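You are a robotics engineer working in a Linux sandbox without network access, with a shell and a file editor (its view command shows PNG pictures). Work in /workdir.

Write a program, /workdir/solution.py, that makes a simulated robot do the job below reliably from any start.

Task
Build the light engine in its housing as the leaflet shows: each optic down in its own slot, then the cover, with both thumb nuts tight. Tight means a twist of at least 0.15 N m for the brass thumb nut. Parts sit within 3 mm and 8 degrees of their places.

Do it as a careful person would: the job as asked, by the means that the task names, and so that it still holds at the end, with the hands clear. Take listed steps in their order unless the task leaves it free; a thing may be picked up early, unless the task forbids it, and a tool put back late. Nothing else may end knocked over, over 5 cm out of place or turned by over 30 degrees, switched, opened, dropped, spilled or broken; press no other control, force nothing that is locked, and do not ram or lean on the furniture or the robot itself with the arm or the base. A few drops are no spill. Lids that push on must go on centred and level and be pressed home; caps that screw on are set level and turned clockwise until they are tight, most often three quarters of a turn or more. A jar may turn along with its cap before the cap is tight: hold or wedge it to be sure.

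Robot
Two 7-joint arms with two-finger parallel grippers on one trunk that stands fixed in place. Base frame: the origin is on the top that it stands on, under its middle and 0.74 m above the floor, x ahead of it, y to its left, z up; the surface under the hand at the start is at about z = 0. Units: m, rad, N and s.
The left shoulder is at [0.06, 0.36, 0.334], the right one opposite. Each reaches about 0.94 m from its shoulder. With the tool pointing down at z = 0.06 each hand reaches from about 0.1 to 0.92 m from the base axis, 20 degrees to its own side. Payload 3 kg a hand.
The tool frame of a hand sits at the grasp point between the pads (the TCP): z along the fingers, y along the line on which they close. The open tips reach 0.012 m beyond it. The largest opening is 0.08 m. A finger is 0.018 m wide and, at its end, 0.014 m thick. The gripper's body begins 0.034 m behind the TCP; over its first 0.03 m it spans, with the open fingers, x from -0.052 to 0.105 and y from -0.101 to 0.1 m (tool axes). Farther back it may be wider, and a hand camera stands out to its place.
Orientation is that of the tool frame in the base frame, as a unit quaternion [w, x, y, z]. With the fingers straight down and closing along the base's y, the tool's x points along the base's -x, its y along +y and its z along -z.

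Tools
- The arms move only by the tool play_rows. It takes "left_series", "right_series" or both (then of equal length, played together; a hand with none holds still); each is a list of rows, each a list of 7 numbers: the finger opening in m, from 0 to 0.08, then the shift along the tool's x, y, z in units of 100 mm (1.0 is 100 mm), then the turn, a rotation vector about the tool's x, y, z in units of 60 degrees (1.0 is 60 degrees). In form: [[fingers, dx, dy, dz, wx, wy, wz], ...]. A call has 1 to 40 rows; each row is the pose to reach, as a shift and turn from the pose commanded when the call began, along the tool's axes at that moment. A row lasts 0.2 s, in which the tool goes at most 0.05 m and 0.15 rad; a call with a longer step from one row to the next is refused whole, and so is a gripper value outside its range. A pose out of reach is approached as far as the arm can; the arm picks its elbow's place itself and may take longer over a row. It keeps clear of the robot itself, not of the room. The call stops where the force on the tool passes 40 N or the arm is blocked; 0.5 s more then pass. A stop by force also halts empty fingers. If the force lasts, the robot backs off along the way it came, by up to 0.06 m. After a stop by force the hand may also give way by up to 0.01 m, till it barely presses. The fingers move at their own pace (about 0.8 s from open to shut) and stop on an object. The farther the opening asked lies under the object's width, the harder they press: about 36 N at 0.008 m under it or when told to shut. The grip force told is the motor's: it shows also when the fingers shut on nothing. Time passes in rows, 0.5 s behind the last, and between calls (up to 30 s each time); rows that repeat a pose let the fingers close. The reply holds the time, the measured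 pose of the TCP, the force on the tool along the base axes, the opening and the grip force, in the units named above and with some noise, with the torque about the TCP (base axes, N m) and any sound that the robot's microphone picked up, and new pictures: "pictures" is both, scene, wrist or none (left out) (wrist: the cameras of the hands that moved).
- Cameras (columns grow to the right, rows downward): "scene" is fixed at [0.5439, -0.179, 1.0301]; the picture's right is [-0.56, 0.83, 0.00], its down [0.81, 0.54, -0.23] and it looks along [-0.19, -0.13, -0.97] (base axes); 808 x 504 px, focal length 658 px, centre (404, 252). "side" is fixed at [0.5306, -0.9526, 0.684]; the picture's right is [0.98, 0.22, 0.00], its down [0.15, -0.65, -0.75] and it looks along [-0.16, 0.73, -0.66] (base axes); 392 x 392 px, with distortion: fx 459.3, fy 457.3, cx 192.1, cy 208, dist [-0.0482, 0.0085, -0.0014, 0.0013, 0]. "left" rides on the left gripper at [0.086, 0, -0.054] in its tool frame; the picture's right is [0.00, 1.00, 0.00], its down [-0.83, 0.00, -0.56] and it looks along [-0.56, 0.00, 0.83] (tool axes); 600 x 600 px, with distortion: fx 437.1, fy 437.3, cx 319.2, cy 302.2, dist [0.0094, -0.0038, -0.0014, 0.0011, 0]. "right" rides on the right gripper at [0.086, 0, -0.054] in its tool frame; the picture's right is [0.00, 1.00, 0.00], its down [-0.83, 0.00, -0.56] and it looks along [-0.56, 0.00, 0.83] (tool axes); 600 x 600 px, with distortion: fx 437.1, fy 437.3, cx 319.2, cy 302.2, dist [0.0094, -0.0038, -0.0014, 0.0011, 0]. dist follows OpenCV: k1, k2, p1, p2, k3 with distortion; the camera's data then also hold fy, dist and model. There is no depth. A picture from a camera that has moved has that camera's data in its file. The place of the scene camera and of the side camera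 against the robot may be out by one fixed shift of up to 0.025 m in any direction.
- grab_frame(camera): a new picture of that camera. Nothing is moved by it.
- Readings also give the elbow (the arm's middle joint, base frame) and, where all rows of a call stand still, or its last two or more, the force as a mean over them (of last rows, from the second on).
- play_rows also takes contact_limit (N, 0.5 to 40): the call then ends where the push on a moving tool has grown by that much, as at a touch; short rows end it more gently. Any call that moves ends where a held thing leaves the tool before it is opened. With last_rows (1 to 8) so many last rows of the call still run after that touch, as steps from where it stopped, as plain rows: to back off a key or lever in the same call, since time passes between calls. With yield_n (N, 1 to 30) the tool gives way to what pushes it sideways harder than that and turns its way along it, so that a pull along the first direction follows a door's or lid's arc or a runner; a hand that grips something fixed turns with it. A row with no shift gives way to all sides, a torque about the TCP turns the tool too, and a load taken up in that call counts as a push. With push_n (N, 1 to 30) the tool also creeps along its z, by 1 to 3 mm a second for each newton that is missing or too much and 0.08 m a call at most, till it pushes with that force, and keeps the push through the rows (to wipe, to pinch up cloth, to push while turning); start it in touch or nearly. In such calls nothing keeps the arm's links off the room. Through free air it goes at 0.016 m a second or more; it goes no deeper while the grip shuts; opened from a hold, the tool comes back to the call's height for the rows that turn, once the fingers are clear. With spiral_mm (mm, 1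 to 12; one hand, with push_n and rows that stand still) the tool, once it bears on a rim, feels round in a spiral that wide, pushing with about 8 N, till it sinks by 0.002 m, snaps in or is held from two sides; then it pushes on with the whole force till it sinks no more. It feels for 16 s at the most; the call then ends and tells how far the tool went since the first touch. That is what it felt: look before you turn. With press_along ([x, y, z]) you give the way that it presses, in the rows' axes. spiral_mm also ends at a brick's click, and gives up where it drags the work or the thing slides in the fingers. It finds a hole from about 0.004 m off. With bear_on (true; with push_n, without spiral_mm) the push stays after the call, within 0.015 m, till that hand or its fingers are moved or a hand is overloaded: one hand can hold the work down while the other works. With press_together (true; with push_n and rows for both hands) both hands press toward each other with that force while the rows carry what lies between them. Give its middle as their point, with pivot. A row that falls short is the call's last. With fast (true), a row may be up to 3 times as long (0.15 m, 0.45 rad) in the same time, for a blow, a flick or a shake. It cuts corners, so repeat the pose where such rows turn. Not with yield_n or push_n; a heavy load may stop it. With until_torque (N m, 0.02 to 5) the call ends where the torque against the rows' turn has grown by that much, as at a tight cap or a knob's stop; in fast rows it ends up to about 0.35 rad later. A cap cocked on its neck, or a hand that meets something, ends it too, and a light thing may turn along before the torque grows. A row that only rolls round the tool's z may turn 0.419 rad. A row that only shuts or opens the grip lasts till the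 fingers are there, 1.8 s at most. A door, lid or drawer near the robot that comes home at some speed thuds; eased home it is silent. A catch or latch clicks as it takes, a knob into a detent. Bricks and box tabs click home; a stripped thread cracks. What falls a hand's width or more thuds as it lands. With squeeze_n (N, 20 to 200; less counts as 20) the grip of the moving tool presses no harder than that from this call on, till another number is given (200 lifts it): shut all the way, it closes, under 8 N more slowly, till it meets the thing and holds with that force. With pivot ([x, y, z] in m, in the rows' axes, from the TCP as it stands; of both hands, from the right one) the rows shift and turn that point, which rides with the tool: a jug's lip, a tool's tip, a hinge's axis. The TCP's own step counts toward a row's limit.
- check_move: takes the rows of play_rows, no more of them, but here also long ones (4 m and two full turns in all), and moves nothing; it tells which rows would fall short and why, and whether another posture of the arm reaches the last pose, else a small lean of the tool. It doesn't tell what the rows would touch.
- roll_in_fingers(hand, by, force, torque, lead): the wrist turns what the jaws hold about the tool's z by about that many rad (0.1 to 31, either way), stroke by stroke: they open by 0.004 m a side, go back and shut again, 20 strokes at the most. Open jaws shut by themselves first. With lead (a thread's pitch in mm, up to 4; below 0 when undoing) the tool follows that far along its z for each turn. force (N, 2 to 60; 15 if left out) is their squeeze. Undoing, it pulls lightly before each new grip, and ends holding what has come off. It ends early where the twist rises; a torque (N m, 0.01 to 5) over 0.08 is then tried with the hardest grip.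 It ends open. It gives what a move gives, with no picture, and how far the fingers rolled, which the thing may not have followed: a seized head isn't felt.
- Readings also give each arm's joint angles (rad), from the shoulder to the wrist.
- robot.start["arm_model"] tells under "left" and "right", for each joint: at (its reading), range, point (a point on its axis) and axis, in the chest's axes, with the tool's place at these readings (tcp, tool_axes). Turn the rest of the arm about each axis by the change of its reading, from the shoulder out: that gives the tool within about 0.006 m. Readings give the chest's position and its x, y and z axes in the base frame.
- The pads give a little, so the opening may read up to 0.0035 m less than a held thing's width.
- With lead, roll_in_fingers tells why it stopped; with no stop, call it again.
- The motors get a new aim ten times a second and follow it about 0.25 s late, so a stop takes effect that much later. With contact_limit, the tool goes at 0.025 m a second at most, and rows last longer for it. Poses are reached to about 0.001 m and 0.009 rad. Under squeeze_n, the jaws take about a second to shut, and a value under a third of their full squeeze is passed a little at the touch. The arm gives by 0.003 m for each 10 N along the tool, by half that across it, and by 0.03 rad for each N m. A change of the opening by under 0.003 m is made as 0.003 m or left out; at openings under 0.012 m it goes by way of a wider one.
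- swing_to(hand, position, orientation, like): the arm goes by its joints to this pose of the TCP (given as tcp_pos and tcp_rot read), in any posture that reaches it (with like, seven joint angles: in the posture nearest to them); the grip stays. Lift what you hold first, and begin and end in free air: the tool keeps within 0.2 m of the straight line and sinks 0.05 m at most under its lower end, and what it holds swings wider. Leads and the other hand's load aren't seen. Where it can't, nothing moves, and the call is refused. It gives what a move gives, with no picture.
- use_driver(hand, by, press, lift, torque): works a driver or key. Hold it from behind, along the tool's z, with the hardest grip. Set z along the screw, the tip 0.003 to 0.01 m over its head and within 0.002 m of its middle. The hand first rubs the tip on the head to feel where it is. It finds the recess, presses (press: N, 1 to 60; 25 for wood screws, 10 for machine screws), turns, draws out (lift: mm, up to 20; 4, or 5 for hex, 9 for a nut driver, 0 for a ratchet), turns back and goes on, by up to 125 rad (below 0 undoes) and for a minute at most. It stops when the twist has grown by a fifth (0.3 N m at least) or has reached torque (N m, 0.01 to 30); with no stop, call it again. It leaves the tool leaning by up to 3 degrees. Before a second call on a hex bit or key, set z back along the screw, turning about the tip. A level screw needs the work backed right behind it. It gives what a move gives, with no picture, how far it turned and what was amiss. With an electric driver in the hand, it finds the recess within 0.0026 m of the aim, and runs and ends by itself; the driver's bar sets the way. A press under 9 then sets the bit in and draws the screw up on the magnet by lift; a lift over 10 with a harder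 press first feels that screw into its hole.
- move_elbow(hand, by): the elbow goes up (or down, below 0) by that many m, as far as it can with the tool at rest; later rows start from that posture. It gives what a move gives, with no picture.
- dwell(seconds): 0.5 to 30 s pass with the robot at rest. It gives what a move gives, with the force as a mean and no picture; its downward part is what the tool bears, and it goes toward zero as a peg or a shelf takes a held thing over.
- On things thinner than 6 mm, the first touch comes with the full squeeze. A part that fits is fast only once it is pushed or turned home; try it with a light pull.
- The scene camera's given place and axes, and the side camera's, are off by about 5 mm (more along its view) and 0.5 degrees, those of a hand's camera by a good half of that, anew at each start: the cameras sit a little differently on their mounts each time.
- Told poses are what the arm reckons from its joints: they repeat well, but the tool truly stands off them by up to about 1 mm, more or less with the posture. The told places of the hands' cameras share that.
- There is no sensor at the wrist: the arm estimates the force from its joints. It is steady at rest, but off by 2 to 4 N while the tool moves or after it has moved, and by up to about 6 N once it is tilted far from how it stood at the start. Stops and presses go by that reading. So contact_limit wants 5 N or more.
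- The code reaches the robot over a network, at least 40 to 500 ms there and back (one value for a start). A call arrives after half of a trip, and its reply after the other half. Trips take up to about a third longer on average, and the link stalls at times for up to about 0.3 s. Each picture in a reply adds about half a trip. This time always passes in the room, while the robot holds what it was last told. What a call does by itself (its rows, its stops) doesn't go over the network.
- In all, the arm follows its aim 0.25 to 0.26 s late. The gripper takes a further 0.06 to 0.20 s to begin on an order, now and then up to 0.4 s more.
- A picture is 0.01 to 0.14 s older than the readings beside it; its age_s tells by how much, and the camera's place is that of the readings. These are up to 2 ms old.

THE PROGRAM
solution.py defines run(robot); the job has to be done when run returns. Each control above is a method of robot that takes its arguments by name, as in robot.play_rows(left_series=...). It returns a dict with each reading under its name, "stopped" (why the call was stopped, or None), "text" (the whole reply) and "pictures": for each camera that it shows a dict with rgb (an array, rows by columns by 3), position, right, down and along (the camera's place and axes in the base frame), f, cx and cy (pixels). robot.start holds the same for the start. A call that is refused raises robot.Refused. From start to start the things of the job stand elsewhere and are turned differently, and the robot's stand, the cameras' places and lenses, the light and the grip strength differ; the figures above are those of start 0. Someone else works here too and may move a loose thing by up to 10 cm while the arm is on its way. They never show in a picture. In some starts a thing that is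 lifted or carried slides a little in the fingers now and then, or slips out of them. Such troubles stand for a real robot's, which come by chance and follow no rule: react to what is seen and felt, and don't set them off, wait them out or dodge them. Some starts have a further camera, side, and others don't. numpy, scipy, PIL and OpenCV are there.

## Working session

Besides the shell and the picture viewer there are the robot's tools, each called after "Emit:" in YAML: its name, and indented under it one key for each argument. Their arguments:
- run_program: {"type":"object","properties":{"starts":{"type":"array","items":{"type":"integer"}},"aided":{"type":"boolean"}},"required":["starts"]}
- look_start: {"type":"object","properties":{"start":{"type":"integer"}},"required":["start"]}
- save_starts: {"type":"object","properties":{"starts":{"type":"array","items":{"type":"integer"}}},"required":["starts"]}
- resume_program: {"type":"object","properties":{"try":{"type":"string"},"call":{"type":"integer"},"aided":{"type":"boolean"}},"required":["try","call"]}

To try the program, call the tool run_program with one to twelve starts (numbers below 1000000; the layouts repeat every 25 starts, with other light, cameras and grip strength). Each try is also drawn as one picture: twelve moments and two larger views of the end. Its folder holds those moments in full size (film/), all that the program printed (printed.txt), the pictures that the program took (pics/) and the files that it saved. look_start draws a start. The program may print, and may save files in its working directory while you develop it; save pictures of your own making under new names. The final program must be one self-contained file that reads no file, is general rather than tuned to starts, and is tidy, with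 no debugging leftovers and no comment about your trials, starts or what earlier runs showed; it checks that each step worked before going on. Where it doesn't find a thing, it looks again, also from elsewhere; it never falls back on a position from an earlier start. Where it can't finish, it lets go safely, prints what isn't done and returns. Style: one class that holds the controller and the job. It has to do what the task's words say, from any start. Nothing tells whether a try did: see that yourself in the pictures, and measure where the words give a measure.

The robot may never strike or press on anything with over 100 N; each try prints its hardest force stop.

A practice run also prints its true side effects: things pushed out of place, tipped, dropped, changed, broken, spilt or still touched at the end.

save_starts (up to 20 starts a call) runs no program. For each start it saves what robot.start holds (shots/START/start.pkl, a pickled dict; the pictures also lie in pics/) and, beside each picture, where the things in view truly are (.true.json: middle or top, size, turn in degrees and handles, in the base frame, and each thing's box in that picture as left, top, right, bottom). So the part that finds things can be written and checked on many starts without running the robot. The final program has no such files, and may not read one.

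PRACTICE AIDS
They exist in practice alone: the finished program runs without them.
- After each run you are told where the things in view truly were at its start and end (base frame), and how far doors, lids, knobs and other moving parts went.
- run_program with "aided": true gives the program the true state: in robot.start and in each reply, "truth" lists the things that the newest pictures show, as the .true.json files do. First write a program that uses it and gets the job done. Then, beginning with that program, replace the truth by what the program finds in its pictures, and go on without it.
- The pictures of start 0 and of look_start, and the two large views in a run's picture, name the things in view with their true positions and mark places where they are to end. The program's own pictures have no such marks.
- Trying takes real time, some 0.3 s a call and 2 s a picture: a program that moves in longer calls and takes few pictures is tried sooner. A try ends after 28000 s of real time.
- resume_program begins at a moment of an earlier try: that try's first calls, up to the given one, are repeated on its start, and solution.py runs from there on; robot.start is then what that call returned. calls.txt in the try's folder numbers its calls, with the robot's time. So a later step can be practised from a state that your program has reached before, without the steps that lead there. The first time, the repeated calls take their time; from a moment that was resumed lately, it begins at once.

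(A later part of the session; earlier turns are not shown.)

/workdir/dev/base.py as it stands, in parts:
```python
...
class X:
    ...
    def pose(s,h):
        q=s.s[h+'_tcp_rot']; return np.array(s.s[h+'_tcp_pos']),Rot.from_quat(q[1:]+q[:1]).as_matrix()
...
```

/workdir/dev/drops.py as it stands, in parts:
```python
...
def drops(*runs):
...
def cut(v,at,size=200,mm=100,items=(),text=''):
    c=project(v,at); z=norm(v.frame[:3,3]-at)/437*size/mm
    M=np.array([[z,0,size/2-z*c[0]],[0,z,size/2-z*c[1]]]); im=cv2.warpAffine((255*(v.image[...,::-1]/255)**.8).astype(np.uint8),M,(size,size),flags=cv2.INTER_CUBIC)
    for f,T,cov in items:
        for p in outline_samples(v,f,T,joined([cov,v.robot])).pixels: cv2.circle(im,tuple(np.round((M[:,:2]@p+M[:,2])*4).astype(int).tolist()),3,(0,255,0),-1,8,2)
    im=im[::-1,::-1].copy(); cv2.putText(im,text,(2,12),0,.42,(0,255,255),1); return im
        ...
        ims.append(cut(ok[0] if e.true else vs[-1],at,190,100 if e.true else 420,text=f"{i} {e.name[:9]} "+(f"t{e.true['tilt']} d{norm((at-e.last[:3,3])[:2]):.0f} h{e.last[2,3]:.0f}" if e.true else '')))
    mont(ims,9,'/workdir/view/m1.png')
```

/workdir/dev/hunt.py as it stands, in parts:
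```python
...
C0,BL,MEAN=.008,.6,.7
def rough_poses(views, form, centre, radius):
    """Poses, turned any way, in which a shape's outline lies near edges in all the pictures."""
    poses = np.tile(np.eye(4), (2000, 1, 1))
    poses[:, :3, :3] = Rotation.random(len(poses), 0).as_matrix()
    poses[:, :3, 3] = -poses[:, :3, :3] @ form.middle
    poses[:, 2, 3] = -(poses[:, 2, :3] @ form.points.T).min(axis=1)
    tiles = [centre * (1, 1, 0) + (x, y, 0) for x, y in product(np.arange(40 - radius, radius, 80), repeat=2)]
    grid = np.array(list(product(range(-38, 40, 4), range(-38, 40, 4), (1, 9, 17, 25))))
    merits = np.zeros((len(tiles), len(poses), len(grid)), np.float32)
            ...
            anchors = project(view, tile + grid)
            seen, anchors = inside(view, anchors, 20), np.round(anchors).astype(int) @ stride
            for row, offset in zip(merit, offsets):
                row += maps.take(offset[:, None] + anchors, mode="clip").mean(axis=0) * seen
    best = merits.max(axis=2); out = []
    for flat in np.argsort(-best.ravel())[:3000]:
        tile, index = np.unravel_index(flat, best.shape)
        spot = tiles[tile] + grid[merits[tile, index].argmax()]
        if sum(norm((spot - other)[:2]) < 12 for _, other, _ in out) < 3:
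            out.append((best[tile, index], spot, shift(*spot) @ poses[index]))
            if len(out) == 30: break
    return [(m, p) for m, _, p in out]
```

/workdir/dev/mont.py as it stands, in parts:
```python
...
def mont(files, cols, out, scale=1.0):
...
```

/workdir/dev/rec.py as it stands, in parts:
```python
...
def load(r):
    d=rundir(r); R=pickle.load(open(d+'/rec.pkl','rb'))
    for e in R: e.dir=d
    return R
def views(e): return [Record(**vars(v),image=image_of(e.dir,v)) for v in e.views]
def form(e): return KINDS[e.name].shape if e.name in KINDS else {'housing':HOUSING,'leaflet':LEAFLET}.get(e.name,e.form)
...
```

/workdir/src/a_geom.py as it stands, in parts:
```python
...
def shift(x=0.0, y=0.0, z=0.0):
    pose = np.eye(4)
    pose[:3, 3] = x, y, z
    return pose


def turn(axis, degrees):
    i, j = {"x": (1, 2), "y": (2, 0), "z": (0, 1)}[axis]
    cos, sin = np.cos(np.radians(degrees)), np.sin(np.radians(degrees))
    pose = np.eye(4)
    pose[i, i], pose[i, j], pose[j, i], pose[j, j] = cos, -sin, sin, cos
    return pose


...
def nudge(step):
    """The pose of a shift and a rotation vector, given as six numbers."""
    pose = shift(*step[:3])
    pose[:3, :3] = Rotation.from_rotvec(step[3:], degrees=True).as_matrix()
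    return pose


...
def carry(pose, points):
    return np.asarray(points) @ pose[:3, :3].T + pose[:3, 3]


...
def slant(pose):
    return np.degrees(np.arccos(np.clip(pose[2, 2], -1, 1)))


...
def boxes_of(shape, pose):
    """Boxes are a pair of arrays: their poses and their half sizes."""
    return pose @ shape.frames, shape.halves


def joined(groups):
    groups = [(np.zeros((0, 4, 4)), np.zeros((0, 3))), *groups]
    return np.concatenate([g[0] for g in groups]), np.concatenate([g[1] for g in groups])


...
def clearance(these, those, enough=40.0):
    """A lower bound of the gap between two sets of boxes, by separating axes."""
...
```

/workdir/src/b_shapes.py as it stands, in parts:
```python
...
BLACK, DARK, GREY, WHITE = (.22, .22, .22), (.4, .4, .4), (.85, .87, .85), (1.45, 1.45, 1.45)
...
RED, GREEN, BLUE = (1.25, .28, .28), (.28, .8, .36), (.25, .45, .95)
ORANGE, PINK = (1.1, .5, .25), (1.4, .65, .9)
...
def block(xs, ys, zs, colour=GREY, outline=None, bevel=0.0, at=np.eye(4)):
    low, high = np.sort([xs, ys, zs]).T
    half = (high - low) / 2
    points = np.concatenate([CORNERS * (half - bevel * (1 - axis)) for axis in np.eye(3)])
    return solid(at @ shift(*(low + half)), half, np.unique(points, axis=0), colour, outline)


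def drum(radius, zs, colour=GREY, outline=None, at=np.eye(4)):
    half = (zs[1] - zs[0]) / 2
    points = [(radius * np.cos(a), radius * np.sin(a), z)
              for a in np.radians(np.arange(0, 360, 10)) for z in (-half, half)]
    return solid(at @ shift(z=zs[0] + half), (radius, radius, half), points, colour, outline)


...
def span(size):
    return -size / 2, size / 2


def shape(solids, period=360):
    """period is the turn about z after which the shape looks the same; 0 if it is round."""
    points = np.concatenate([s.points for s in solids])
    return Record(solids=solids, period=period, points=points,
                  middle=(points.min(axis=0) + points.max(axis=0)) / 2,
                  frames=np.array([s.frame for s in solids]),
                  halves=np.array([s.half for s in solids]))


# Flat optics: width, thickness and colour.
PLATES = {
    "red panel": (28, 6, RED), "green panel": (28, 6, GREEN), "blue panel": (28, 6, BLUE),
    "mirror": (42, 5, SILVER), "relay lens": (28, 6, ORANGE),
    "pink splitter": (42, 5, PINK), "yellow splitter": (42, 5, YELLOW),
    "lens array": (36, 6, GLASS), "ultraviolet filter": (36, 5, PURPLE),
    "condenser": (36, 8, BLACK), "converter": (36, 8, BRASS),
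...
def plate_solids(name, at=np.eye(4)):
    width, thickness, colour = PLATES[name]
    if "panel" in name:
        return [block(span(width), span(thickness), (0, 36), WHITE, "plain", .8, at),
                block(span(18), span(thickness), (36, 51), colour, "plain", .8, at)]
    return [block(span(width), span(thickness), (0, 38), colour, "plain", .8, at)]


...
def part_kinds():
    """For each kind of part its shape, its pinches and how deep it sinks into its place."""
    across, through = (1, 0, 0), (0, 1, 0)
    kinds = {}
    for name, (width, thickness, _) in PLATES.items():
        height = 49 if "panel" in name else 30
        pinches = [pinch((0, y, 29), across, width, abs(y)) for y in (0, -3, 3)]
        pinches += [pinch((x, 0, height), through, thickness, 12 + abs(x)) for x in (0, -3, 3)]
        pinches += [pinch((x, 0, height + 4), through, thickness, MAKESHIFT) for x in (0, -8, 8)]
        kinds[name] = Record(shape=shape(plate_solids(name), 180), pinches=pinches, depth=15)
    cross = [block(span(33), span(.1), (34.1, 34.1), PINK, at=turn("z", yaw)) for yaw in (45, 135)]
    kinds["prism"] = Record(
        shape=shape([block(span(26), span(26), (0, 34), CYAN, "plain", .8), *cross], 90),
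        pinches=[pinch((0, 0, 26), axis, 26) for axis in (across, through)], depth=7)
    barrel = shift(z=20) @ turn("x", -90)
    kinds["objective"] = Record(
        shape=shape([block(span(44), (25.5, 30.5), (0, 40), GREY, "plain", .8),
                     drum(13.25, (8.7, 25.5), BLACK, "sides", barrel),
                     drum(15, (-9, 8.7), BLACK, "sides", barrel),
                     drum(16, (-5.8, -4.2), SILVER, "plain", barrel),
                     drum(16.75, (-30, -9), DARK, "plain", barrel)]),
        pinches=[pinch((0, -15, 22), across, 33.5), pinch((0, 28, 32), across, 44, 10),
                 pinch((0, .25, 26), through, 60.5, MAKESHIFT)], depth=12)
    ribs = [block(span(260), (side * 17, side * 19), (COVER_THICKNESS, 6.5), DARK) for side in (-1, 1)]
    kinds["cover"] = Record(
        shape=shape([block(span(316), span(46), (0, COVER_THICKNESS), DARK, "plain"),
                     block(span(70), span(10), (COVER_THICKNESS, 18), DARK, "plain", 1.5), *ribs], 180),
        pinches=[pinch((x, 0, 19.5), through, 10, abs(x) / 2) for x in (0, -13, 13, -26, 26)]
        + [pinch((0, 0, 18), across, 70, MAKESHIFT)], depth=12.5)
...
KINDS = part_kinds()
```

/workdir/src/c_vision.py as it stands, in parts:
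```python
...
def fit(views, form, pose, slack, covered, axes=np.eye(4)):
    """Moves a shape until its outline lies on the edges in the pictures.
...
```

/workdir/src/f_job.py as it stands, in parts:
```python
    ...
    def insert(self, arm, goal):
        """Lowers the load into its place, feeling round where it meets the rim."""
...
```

```bash
cd /workdir && cat >> dev/hunt.py <<'EOF'


def rests_on(form, pose, covered, leeway):
    """Tells whether a shape could lie so: it touches the table or a box and cuts into neither."""
    frames, halves = boxes_of(form, pose)
    height = carry(pose, form.points)[:, 2].min()
    return (min(height, clearance((frames, .6 * halves), covered) - 1) > -leeway
            and min(height, clearance((frames, halves), covered)) < leeway)


def settle(views, form, guesses, covered):
    """The best fit from any of the guesses, also tried in the quarter turns that look alike."""
    def best(poses, slack):
        fits = [fit(views, form, pose, slack, covered) for pose in poses]
        fits = [found for found in fits if rests_on(form, found.pose, covered, 2.5)]
        return sorted(fits, key=lambda found: found.count * (.5 - found.support))

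    size, turns = np.ptp(form.points, axis=0), []
    for quarter in Rotation.create_group("O"):
        if np.abs(np.abs(quarter.apply(size)) - size).max() < 11:
            turns.append(shift(*form.middle) @ nudge([0, 0, 0, *quarter.as_rotvec(degrees=True)]) @ shift(*-form.middle))
    fits = best(guesses, (2, 2, 3, 8, 8, 6))
    fits = best([found.pose for found in fits[:6]], (1.5, 1.5, 2, 5, 5, 3))
    return best([found.pose @ other for found in fits[:2] for other in turns], (1.5, 1.5, 1.5, 3, 3, 2))
EOF
python3 - <<'EOF'
p='/workdir/dev/hunt.py'; s=open(p).read()
s=s.replace("def rough_poses(views, form, centre, radius):","def rough_poses(views, form, centre, radius, covered):")
s=s.replace("for _, other, _ in out) < 3:","for _, other, _ in out) < 3 and rests_on(form, shift(*spot) @ poses[index], covered, 6):")
open(p,'w').write(s)
p='/workdir/src/b_shapes.py'; s=open(p).read()
s=s.replace('''cross = [block(span(33), span(.1), (34.1, 34.1), PINK, at=turn("z", yaw)) for yaw in (45, 135)]''','''cross = [block(span(33), span(1), (34.1, 34.1), PINK, "sides", at=turn("z", yaw)) for yaw in (45, 135)]''')
s=s.replace('''                     drum(16.75, (-30, -9), DARK, "plain", barrel)]),''','''                     drum(16.75, (-30, -9), DARK, "plain", barrel),
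                     block(span(8), (-19, -11), (0, 4), BLACK, "plain", .8)]),''')
open(p,'w').write(s)
EOF
cat > dev/t11.py <<'EOF'
import sys,os; os.environ['OMP_NUM_THREADS']='1'; sys.path.insert(0,'/workdir/dev')
from drops import *
cv2.setNumThreads(1)
exec(open('/workdir/dev/hunt.py').read())
D=drops(); os.makedirs('/tmp/h',exist_ok=True)
for i in eval(sys.argv[1]):
    e=D[i]
    if e.name=='cover' or e.true and norm((e.at-e.last[:3,3])[:2])>110: continue
    vs=views(e)[:3]; f=KINDS[e.name].shape; t=time.time()
    cov=joined([e.covered]+[boxes_of(KINDS[o.name].shape,pickle.load(open(f'/tmp/h/good{j}.pkl','rb'))) for j,o in enumerate(D[:i]) if o.run==e.run and os.path.exists(f'/tmp/h/good{j}.pkl')])
    c=rough_poses(vs,f,e.last[:3,3]*(1,1,0)+(0,0,15),120,cov); r=settle(vs,f,[p for m,p in c],cov)
    if not r: print(i,e.name,'NONE'); continue
    b=r[0]; err=norm(carry(b.pose,f.middle)-e.at) if e.true else -1; pickle.dump(b.pose,open(f'/tmp/h/{i}.pkl','wb'))
    if err<4: pickle.dump(b.pose,open(f'/tmp/h/good{i}.pkl','wb'))
    alt=[x for x in r if (abs(x.pose[:3,2]@b.pose[:3,2]) if e.name in PLATES and 'panel' not in e.name else x.pose[:3,2]@b.pose[:3,2])<.7]
    print(i,e.name[:9],'err %.1f tilt %.0f/%s sup %.2f n%d'%(err,slant(b.pose),e.true and e.true['tilt'],b.support,b.count),'ev %.0f alt %.0f'%(b.count*(b.support-.5),alt[0].count*(alt[0].support-.5) if alt else 0),'%.0fs'%(time.time()-t),flush=True)
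EOF
cat > dev/t11.sh <<'EOF'
cd /workdir; (python3 dev/t11.py "range(0,22)" > /tmp/a.txt 2>&1 & python3 dev/t11.py "range(22,41)" > /tmp/b.txt 2>&1; wait); sort -n /tmp/a.txt /tmp/b.txt
EOF
bash dev/t11.sh
```

```text
0 prism err 1.2 tilt 0/0 sup 1.00 n438 ev 217 alt 116 13s
1 green pan err 0.9 tilt 10/10 sup 0.89 n251 ev 98 alt 47 9s
3 pink spli err 2.6 tilt 80/90 sup 0.84 n227 ev 78 alt 44 8s
4 lens arra err 1.5 tilt 163/17 sup 0.94 n164 ev 72 alt 36 8s
5 ultraviol err 1.1 tilt 90/90 sup 0.98 n203 ev 98 alt 0 8s
6 converter err 1.0 tilt 90/90 sup 0.97 n217 ev 102 alt 74 9s
7 objective err 0.9 tilt 90/90 sup 0.80 n498 ev 147 alt 147 14s
9 nut err -1.0 tilt 31/None sup 0.63 n238 ev 31 alt -31 13s
10 prism err 0.8 tilt 92/90 sup 0.87 n310 ev 116 alt 94 13s
12 blue pane err 1.8 tilt 95/90 sup 0.64 n250 ev 34 alt 0 9s
13 mirror err 9.3 tilt 178/0 sup 0.88 n131 ev 50 alt 38 8s
14 relay len err 0.5 tilt 90/90 sup 0.96 n188 ev 87 alt 5 8s
15 yellow sp err 1.6 tilt 92/90 sup 0.88 n243 ev 92 alt 50 8s
16 lens arra err 0.3 tilt 71/109 sup 0.93 n215 ev 94 alt 54 8s
17 condenser err 0.8 tilt 96/84 sup 0.98 n223 ev 107 alt 34 9s
18 objective err 1.8 tilt 90/90 sup 0.79 n497 ev 146 alt 141 14s
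20 nut err -1.0 tilt 2/None sup 0.88 n255 ev 98 alt 0 13s
21 nut err -1.0 tilt 1/None sup 1.00 n249 ev 123 alt 72 10s
22 blue pane err 1.3 tilt 0/0 sup 0.86 n232 ev 84 alt 31 9s
23 mirror err 0.5 tilt 170/10 sup 0.81 n228 ev 71 alt 10 9s
24 relay len err 1.5 tilt 90/90 sup 0.93 n160 ev 69 alt 11 8s
25 yellow sp err 0.9 tilt 91/90 sup 0.94 n237 ev 105 alt 30 8s
26 lens arra err 1.1 tilt 84/95 sup 0.95 n190 ev 85 alt 26 8s
27 converter err 0.8 tilt 89/90 sup 0.78 n241 ev 68 alt 57 8s
28 objective err 1.1 tilt 15/164 sup 0.86 n454 ev 162 alt 152 14s
30 nut err -1.0 tilt 4/None sup 0.83 n168 ev 55 alt 15 13s
31 green pan err 0.7 tilt 91/90 sup 0.74 n249 ev 59 alt 0 9s
32 mirror err 0.6 tilt 80/83 sup 0.84 n235 ev 80 alt 25 9s
33 mirror err 1.1 tilt 34/34 sup 0.93 n214 ev 93 alt 21 9s
34 pink spli err 1.1 tilt 78/77 sup 0.91 n233 ev 95 alt 24 8s
35 lens arra err 0.7 tilt 70/71 sup 0.91 n178 ev 73 alt 17 8s
36 ultraviol err 0.6 tilt 0/0 sup 0.98 n189 ev 90 alt 56 8s
37 objective err 2.3 tilt 0/0 sup 0.66 n476 ev 76 alt 63 13s
39 nut err -1.0 tilt 96/None sup 0.61 n216 ev 23 alt 8 14s
40 nut err -1.0 tilt 1/None sup 0.98 n249 ev 120 alt 34 12s
```

```bash
cd /workdir && cat > dev/t12.py <<'EOF'
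import sys,os; sys.path.insert(0,'/workdir/dev')
from drops import *
D=drops(); ims=[]
for i in eval(sys.argv[1]):
    e=D[i]; f=KINDS[e.name].shape; T=pickle.load(open(f'/tmp/h/{i}.pkl','rb'))
    for v in views(e)[:3]: ims.append(cut(v,carry(T,f.middle),260,1.5*np.ptp(f.points,axis=0).max()+5,[(f,T,e.covered)],str(i)))
mont(ims,6,'/workdir/view/m1.png')
EOF
python3 dev/t12.py "3,7,9,12,13,18,28,39"
```

```text
(no output)
```

View /workdir/view/m1.png

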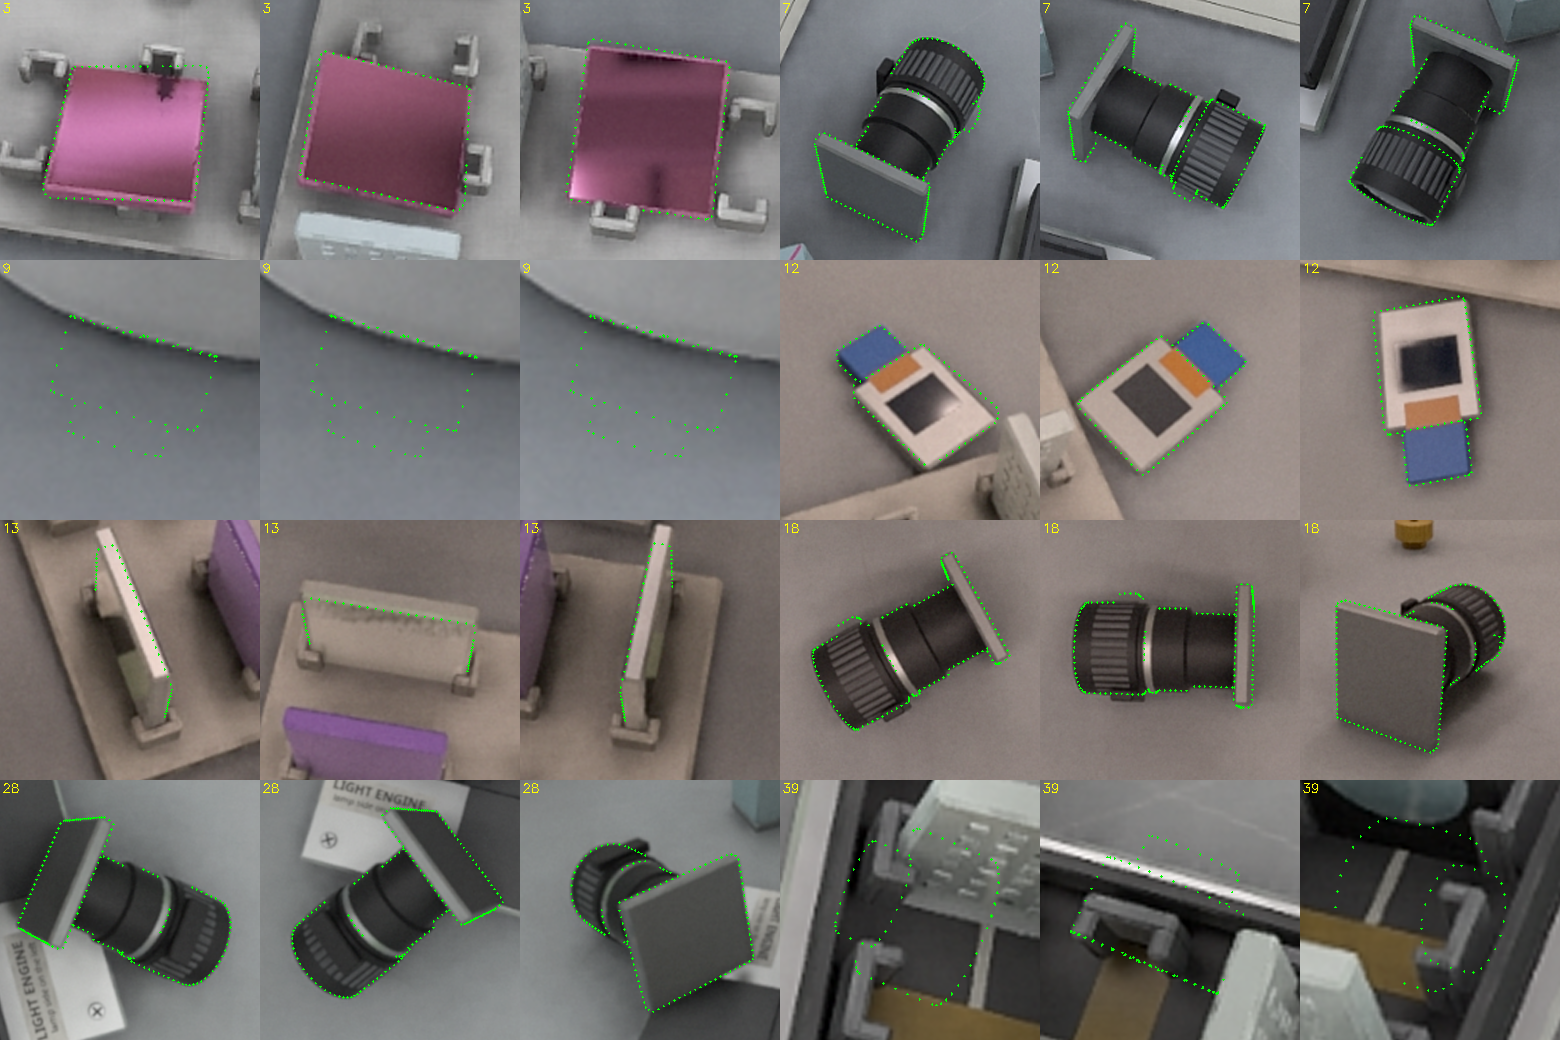

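```bash
cd /workdir && cat > dev/t9.py <<'EOF'
import sys,os; sys.path.insert(0,'/workdir/dev')
from drops import *
D=drops(); print([t for t in D[0].truth if 'blue' in t['name'] or 'obj' in t['name']])
V={i:(views(D[i])[:3],pickle.load(open(f'/tmp/h/{i}.pkl','rb'))) for i in (1,12,22,31,7,18,28)}
for H,top,tw,tt in ((36,51,18,6),(38,52,18,4),(38,52,17,4),(38,52,18,5)):
    f=shape([block(span(28),span(6),(0,H),WHITE,"plain",.8),block(span(tw),span(tt),(H,top),RED,"plain",.8)],180)
    print(H,top,tw,tt,[round(float(fit(V[i][0],f,V[i][1],(1,1,1.5,4,4,2),D[i].covered).support),2) for i in (1,12,22,31)])
O=KINDS['objective'].shape; flip=shift(z=20)@turn('y',180)@shift(z=-20); res=[]
P={i:fit(V[i][0],shape(O.solids[:-1]),V[i][1]@flip,(1,1,1,2,2,2),D[i].covered).pose for i in (7,18,28)}
for w,y0,L in product((16,20,24),(-18,-17,-16,-15),(5,6,7)):
    f=shape([Record(**{**vars(s),'outline':None}) for s in O.solids[:-1]]+[block(span(w),(y0,y0+L),(0,7),BLACK,"plain",.8)])
    r=[fit(V[i][0],f,P[i],(.01,)*6,D[i].covered) for i in (7,18,28)]; res.append((sum(x.count*(x.support-.5) for x in r),w,y0,L,[(round(float(x.support),2),x.count) for x in r]))
for r in sorted(res,reverse=True)[:4]: print(r)
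EOF
python3 dev/t9.py
```

```text
[{'name': 'blue picture panel', 'centre': [0.499, -0.489, 0.034], 'size': [0.028, 0.006, 0.051], 'yaw': -68.0, 'tilt': 0, 'foot_top_z': [0.008, 0.059]}, {'name': 'flanged objective', 'centre': [0.538, -0.257, 0.02], 'size': [0.044, 0.061, 0.04], 'yaw': 114.0, 'tilt': 0, 'foot_top_z': [0.0, 0.04]}]
36 51 18 6 [0.89, 0.64, 0.86, 0.74]
38 52 18 4 [0.74, 0.64, 0.68, 0.76]
38 52 17 4 [0.76, 0.56, 0.63, 0.69]
38 52 18 5 [0.93, 0.65, 0.78, 0.76]
(np.float64(17.0), 20, -18, 7, [(0.9, 21), (0.43, 30), (0.73, 45)])
(np.float64(16.5), 20, -18, 5, [(0.63, 19), (0.71, 28), (0.69, 42)])
(np.float64(14.0), 20, -18, 6, [(0.8, 20), (0.52, 29), (0.67, 43)])
(np.float64(9.999999999999998), 24, -18, 7, [(0.73, 26), (0.44, 34), (0.62, 50)])
```

```bash
cd /workdir && cat > dev/t9.py <<'EOF'
import sys,os; sys.path.insert(0,'/workdir/dev')
from drops import *
D=drops(); res=[]
V={i:(views(D[i])[:3],pickle.load(open(f'/tmp/h/{i}.pkl','rb'))) for i in (1,12,22,31)}
for H,tw,tt,bv,bv2 in product((36,37,38),(17,18),(4,5),(.8,1.3),(.4,1.2)):
    f=shape([block(span(28),span(6),(0,H),WHITE,"plain",bv),block(span(tw),span(tt),(H-1,51),RED,"plain",bv2)],180)
    s=[round(float(fit(V[i][0],f,V[i][1],(1,1,1.5,4,4,2),D[i].covered).support),2) for i in (1,12,22,31)]; res.append((round(sum(s),2),H,tw,tt,bv,bv2,s))
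for r in sorted(res,reverse=True)[:8]: print(r)
EOF
python3 dev/t9.py
```

```text
(3.34, 36, 18, 5, 1.3, 1.2, [0.95, 0.67, 0.91, 0.81])
(3.26, 37, 18, 5, 1.3, 0.4, [0.95, 0.65, 0.92, 0.74])
(3.25, 37, 17, 5, 1.3, 0.4, [0.95, 0.64, 0.86, 0.8])
(3.24, 36, 18, 5, 1.3, 0.4, [0.95, 0.62, 0.89, 0.78])
(3.23, 36, 17, 5, 1.3, 0.4, [0.95, 0.62, 0.85, 0.81])
(3.22, 38, 18, 5, 1.3, 0.4, [0.94, 0.64, 0.89, 0.75])
(3.21, 37, 18, 5, 1.3, 1.2, [0.95, 0.63, 0.84, 0.79])
(3.21, 37, 18, 4, 1.3, 0.4, [0.89, 0.69, 0.84, 0.79])
```

```bash
cd /workdir && python3 - <<'EOF'
p='/workdir/src/b_shapes.py'; s=open(p).read()
s=s.replace('block(span(8), (-19, -11), (0, 4), BLACK, "plain", .8)','block(span(20), (-18, -11.5), (0, 7), BLACK, "plain", .8)')
s=s.replace('''        return [block(span(width), span(thickness), (0, 36), WHITE, "plain", .8, at),
                block(span(18), span(thickness), (36, 51), colour, "plain", .8, at)]''','''        windows = [block(span(19), (y, y), (11, 26), WHITE, "sides", at=at) for y in span(thickness + .2)]
        return [block(span(width), span(thickness), (0, 37), WHITE, "plain", 1.3, at),
                block(span(18), span(4.6), (35, 51), colour, "plain", 1, at), *windows]''')
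s=s.replace('''        height = 49 if "panel" in name else 30
''','''        height, thickness = (50, 4.4) if "panel" in name else (30, thickness)
''')
s=s.replace('''                  halves=np.array([s.half for s in solids]))


# Flat''','''                  halves=np.array([s.half for s in solids]),
                  cores=np.array([s.half * ((.7, .7, 1) if len(s.points) > 24 else 1) for s in solids]))


# Flat''')
open(p,'w').write(s)
p='/workdir/dev/hunt.py'; s=open(p).read()
s=s.replace("clearance((frames, .6 * halves), covered) - 1)","clearance((frames, form.cores), covered))")
s=s.replace('''    return best([found.pose @ other for found in fits[:2] for other in turns], (1.5, 1.5, 1.5, 3, 3, 2))''','''    for count, slack in ((2, (2, 2, 2.5, 6, 6, 3)), (1, (1, 1, 1.5, 3, 3, 1.5))):
        fits = best([found.pose @ other for found in fits[:count] for other in turns], slack)
    return fits''')
open(p,'w').write(s)
EOF
bash dev/t11.sh | cut -c1-62 | paste - - 
```

```text
0 prism err 1.2 tilt 0/0 sup 1.00 n438 ev 217 alt 116 15s	1 green pan err 11.1 tilt 10/10 sup 0.68 n366 ev 67 alt 0 11s
3 pink spli err 1.0 tilt 92/90 sup 0.87 n221 ev 82 alt 39 10s	4 lens array NONE
5 ultraviol err 1.1 tilt 90/90 sup 0.98 n203 ev 98 alt 0 10s	6 converter err 1.0 tilt 90/90 sup 0.96 n217 ev 99 alt 75 10s
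7 objective err 0.8 tilt 90/90 sup 0.81 n499 ev 154 alt 142 14	9 nut err -1.0 tilt 31/None sup 0.63 n239 ev 30 alt -40 15s
10 prism err 0.8 tilt 92/90 sup 0.88 n310 ev 117 alt 96 15s	12 blue pane err 0.8 tilt 89/90 sup 0.74 n303 ev 74 alt -3 11s
13 mirror err 84.7 tilt 90/0 sup 0.75 n222 ev 55 alt 41 10s	14 relay len err 0.5 tilt 90/90 sup 0.96 n188 ev 87 alt 0 9s
15 yellow sp err 1.6 tilt 88/90 sup 0.87 n243 ev 90 alt 49 9s	16 lens arra err 0.3 tilt 109/109 sup 0.92 n214 ev 90 alt 66 9
17 condenser err 0.8 tilt 84/84 sup 0.98 n223 ev 107 alt 28 10	18 objective err 2.0 tilt 90/90 sup 0.81 n505 ev 156 alt 118 1
20 nut err -1.0 tilt 2/None sup 0.88 n255 ev 96 alt -11 16s	21 nut err -1.0 tilt 2/None sup 1.00 n247 ev 124 alt 46 14s
22 blue pane err 117.3 tilt 127/0 sup 0.57 n246 ev 18 alt 16 1	23 mirror err 105.8 tilt 32/10 sup 0.53 n216 ev 7 alt -10 10s
24 relay len err 1.5 tilt 90/90 sup 0.93 n160 ev 69 alt 0 9s	25 yellow sp err 0.9 tilt 89/90 sup 0.94 n237 ev 104 alt 12 10
26 lens arra err 1.1 tilt 96/95 sup 0.94 n191 ev 84 alt 0 10s	27 converter err 0.9 tilt 91/90 sup 0.77 n241 ev 65 alt 58 11s
28 objective err 1.1 tilt 165/164 sup 0.85 n491 ev 172 alt 160	30 nut err -1.0 tilt 4/None sup 0.83 n168 ev 55 alt 8 16s
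31 green pan err 0.6 tilt 89/90 sup 0.81 n308 ev 97 alt 4 11s	32 mirror err 0.6 tilt 100/83 sup 0.83 n235 ev 78 alt 32 10s
33 mirror err 115.5 tilt 95/34 sup 0.58 n216 ev 17 alt -5 10s	34 pink spli err 1.5 tilt 101/77 sup 0.82 n233 ev 76 alt 23 10
35 lens arra err 0.7 tilt 110/71 sup 0.91 n178 ev 73 alt 19 9s	36 ultraviol err 124.0 tilt 77/0 sup 0.84 n174 ev 60 alt 54 9s
37 objective err 3.2 tilt 10/0 sup 0.58 n446 ev 36 alt 32 15s	39 nut err -1.0 tilt 91/None sup 0.60 n277 ev 27 alt 23 15s
40 nut err -1.0 tilt 1/None sup 0.98 n249 ev 120 alt 32 14s	
```

```bash
cd /workdir && python3 - <<'EOF'
p='/workdir/dev/hunt.py'; s=open(p).read()
s=s.replace('''    return (min(height, clearance((frames, form.cores), covered)) > -leeway''','''    large = [array[covered[1].max(axis=1) > 8] for array in covered]
    return (min(height, clearance((frames, form.cores), large)) > -leeway''')
open(p,'w').write(s)
p='/workdir/dev/t11.py'; s=open(p).read()
s=s.replace('''    c=rough_poses''','''    NEG=os.environ.get('NEG')
    if NEG:
        if i in (9,39) or not os.path.exists(f'/tmp/h/good{i}.pkl'): continue
        fr,hv=boxes_of(f,pickle.load(open(f'/tmp/h/good{i}.pkl','rb'))); cov=joined([cov,(fr,hv+1)])
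    c=rough_poses''').replace('''    b=r[0];''','''    if NEG: print(i,e.name[:7],'%.2f/%.0f'%(r[0].support,r[0].count*(r[0].support-.5))); pickle.dump(r[0].pose,open(f'/tmp/h/{i}.pkl','wb')); continue
    b=r[0];''')
open(p,'w').write(s)
EOF
bash dev/t11.sh | awk '{$NF=""; print}' | sed 's/tilt //; s/sup //' | paste - - - ; NEG=1 bash dev/t11.sh | tr '\n' ';'
```

```text
0 prism err 1.2 0/0 1.00 n438 ev 217 alt 116 	1 green pan err 1.3 11/10 0.87 n329 ev 121 alt 45 	3 pink spli err 1.0 92/90 0.87 n221 ev 82 alt 39 
4 lens array 	5 ultraviol err 1.1 90/90 0.98 n203 ev 98 alt 0 	6 converter err 1.0 90/90 0.96 n217 ev 99 alt 75 
7 objective err 0.8 90/90 0.81 n499 ev 154 alt 142 	9 nut err -1.0 31/None 0.63 n239 ev 30 alt -40 	10 prism err 0.8 92/90 0.88 n310 ev 117 alt 96 
12 blue pane err 0.8 89/90 0.74 n303 ev 74 alt -3 	13 mirror err 84.7 90/0 0.75 n222 ev 55 alt 41 	14 relay len err 0.5 90/90 0.96 n188 ev 87 alt 0 
15 yellow sp err 1.6 88/90 0.87 n243 ev 90 alt 49 	16 lens arra err 0.3 109/109 0.92 n214 ev 90 alt 66 	17 condenser err 0.8 84/84 0.98 n223 ev 107 alt 28 
18 objective err 2.0 90/90 0.81 n505 ev 156 alt 118 	20 nut err -1.0 2/None 0.88 n255 ev 96 alt -11 	21 nut err -1.0 2/None 1.00 n247 ev 124 alt 46 
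22 blue pane err 1.2 0/0 0.86 n292 ev 105 alt -6 	23 mirror err 0.5 10/10 0.78 n229 ev 65 alt 19 	24 relay len err 1.5 90/90 0.93 n160 ev 69 alt -30 
25 yellow sp err 0.9 89/90 0.94 n237 ev 104 alt 12 	26 lens arra err 1.1 96/95 0.94 n191 ev 84 alt 0 	27 converter err 0.9 91/90 0.77 n241 ev 65 alt 58 
28 objective err 1.1 165/164 0.85 n491 ev 172 alt 160 	30 nut err -1.0 4/None 0.83 n168 ev 55 alt 8 	31 green pan err 0.6 89/90 0.81 n308 ev 97 alt 4 
32 mirror err 0.6 100/83 0.83 n235 ev 78 alt 32 	33 mirror err 113.5 88/34 0.74 n231 ev 54 alt 26 	34 pink spli err 1.5 101/77 0.82 n233 ev 76 alt 23 
35 lens arra err 0.7 110/71 0.91 n178 ev 73 alt 19 	36 ultraviol err 0.6 180/0 0.98 n189 ev 90 alt 57 	37 objective err 3.2 10/0 0.58 n446 ev 36 alt 32 
39 nut err -1.0 76/None 0.69 n148 ev 28 alt 0 	40 nut err -1.0 1/None 0.98 n249 ev 120 alt 32 	
0 prism 0.56/18;1 green p 0.60/27;3 pink sp 0.52/4;4 lens array NONE;5 ultravi 0.66/37;6 convert 0.55/11;7 objecti 0.00/-0;10 prism 0.70/38;12 blue pa 0.48/-7;14 relay l 0.74/45;15 yellow  0.58/21;16 lens ar 0.60/20;17 condens 0.62/32;18 objecti 0.45/-15;20 nut 0.62/33;21 nut 0.00/-0;22 blue pa 0.57/18;23 mirror 0.57/14;24 relay l 0.43/-15;25 yellow  0.54/6;26 lens ar 0.57/16;27 convert 0.63/28;28 objecti 0.39/-38;30 nut 0.54/9;31 green p 0.49/-4;32 mirror 0.54/9;33 mirror 0.74/54;34 pink sp 0.50/1;35 lens ar 0.66/25;36 ultravi 0.84/60;37 objecti 0.48/-6;40 nut 0.57/6;
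```

```bash
cd /workdir && python3 dev/t12.py "36,33,14,10"; cat > dev/t9.py <<'EOF'
import sys,os; sys.path.insert(0,'/workdir/dev')
from drops import *
exec(open('/workdir/dev/hunt.py').read())
D=drops()
for i in (4,33,37):
    e=D[i]; f=KINDS[e.name].shape; T=pickle.load(open(f'/tmp/h/good{i}.pkl','rb')); fr,h=boxes_of(f,T)
    cov=joined([e.covered]+[boxes_of(KINDS[o.name].shape,pickle.load(open(f'/tmp/h/good{j}.pkl','rb'))) for j,o in enumerate(D[:i]) if o.run==e.run and os.path.exists(f'/tmp/h/good{j}.pkl')])
    print(i,carry(T,f.points)[:,2].min(),[(round(clearance((fr,f.cores),(a[None],b[None])),1),b) for a,b in zip(*cov) if clearance((fr,f.cores),(a[None],b[None]))<1])
EOF
python3 dev/t9.py
```

```text
4 7.057032349136655 [(np.float64(-1.0), array([ 64., 112.,   4.])), (np.float64(1.0), array([3.5, 6.3, 4.5])), (np.float64(-1.2), array([14. ,  3. , 18.5])), (np.float64(0.4), array([9. , 2.3, 8. ])), (np.float64(0.1), array([9.5, 0. , 7.5]))]
33 7.470868847859886 [(np.float64(-1.0), array([ 64., 112.,   4.])), (np.float64(-0.0), array([3.5, 5.8, 4.5])), (np.float64(-3.6), array([18.,  4., 19.]))]
37 -0.27183019491978877 []
```

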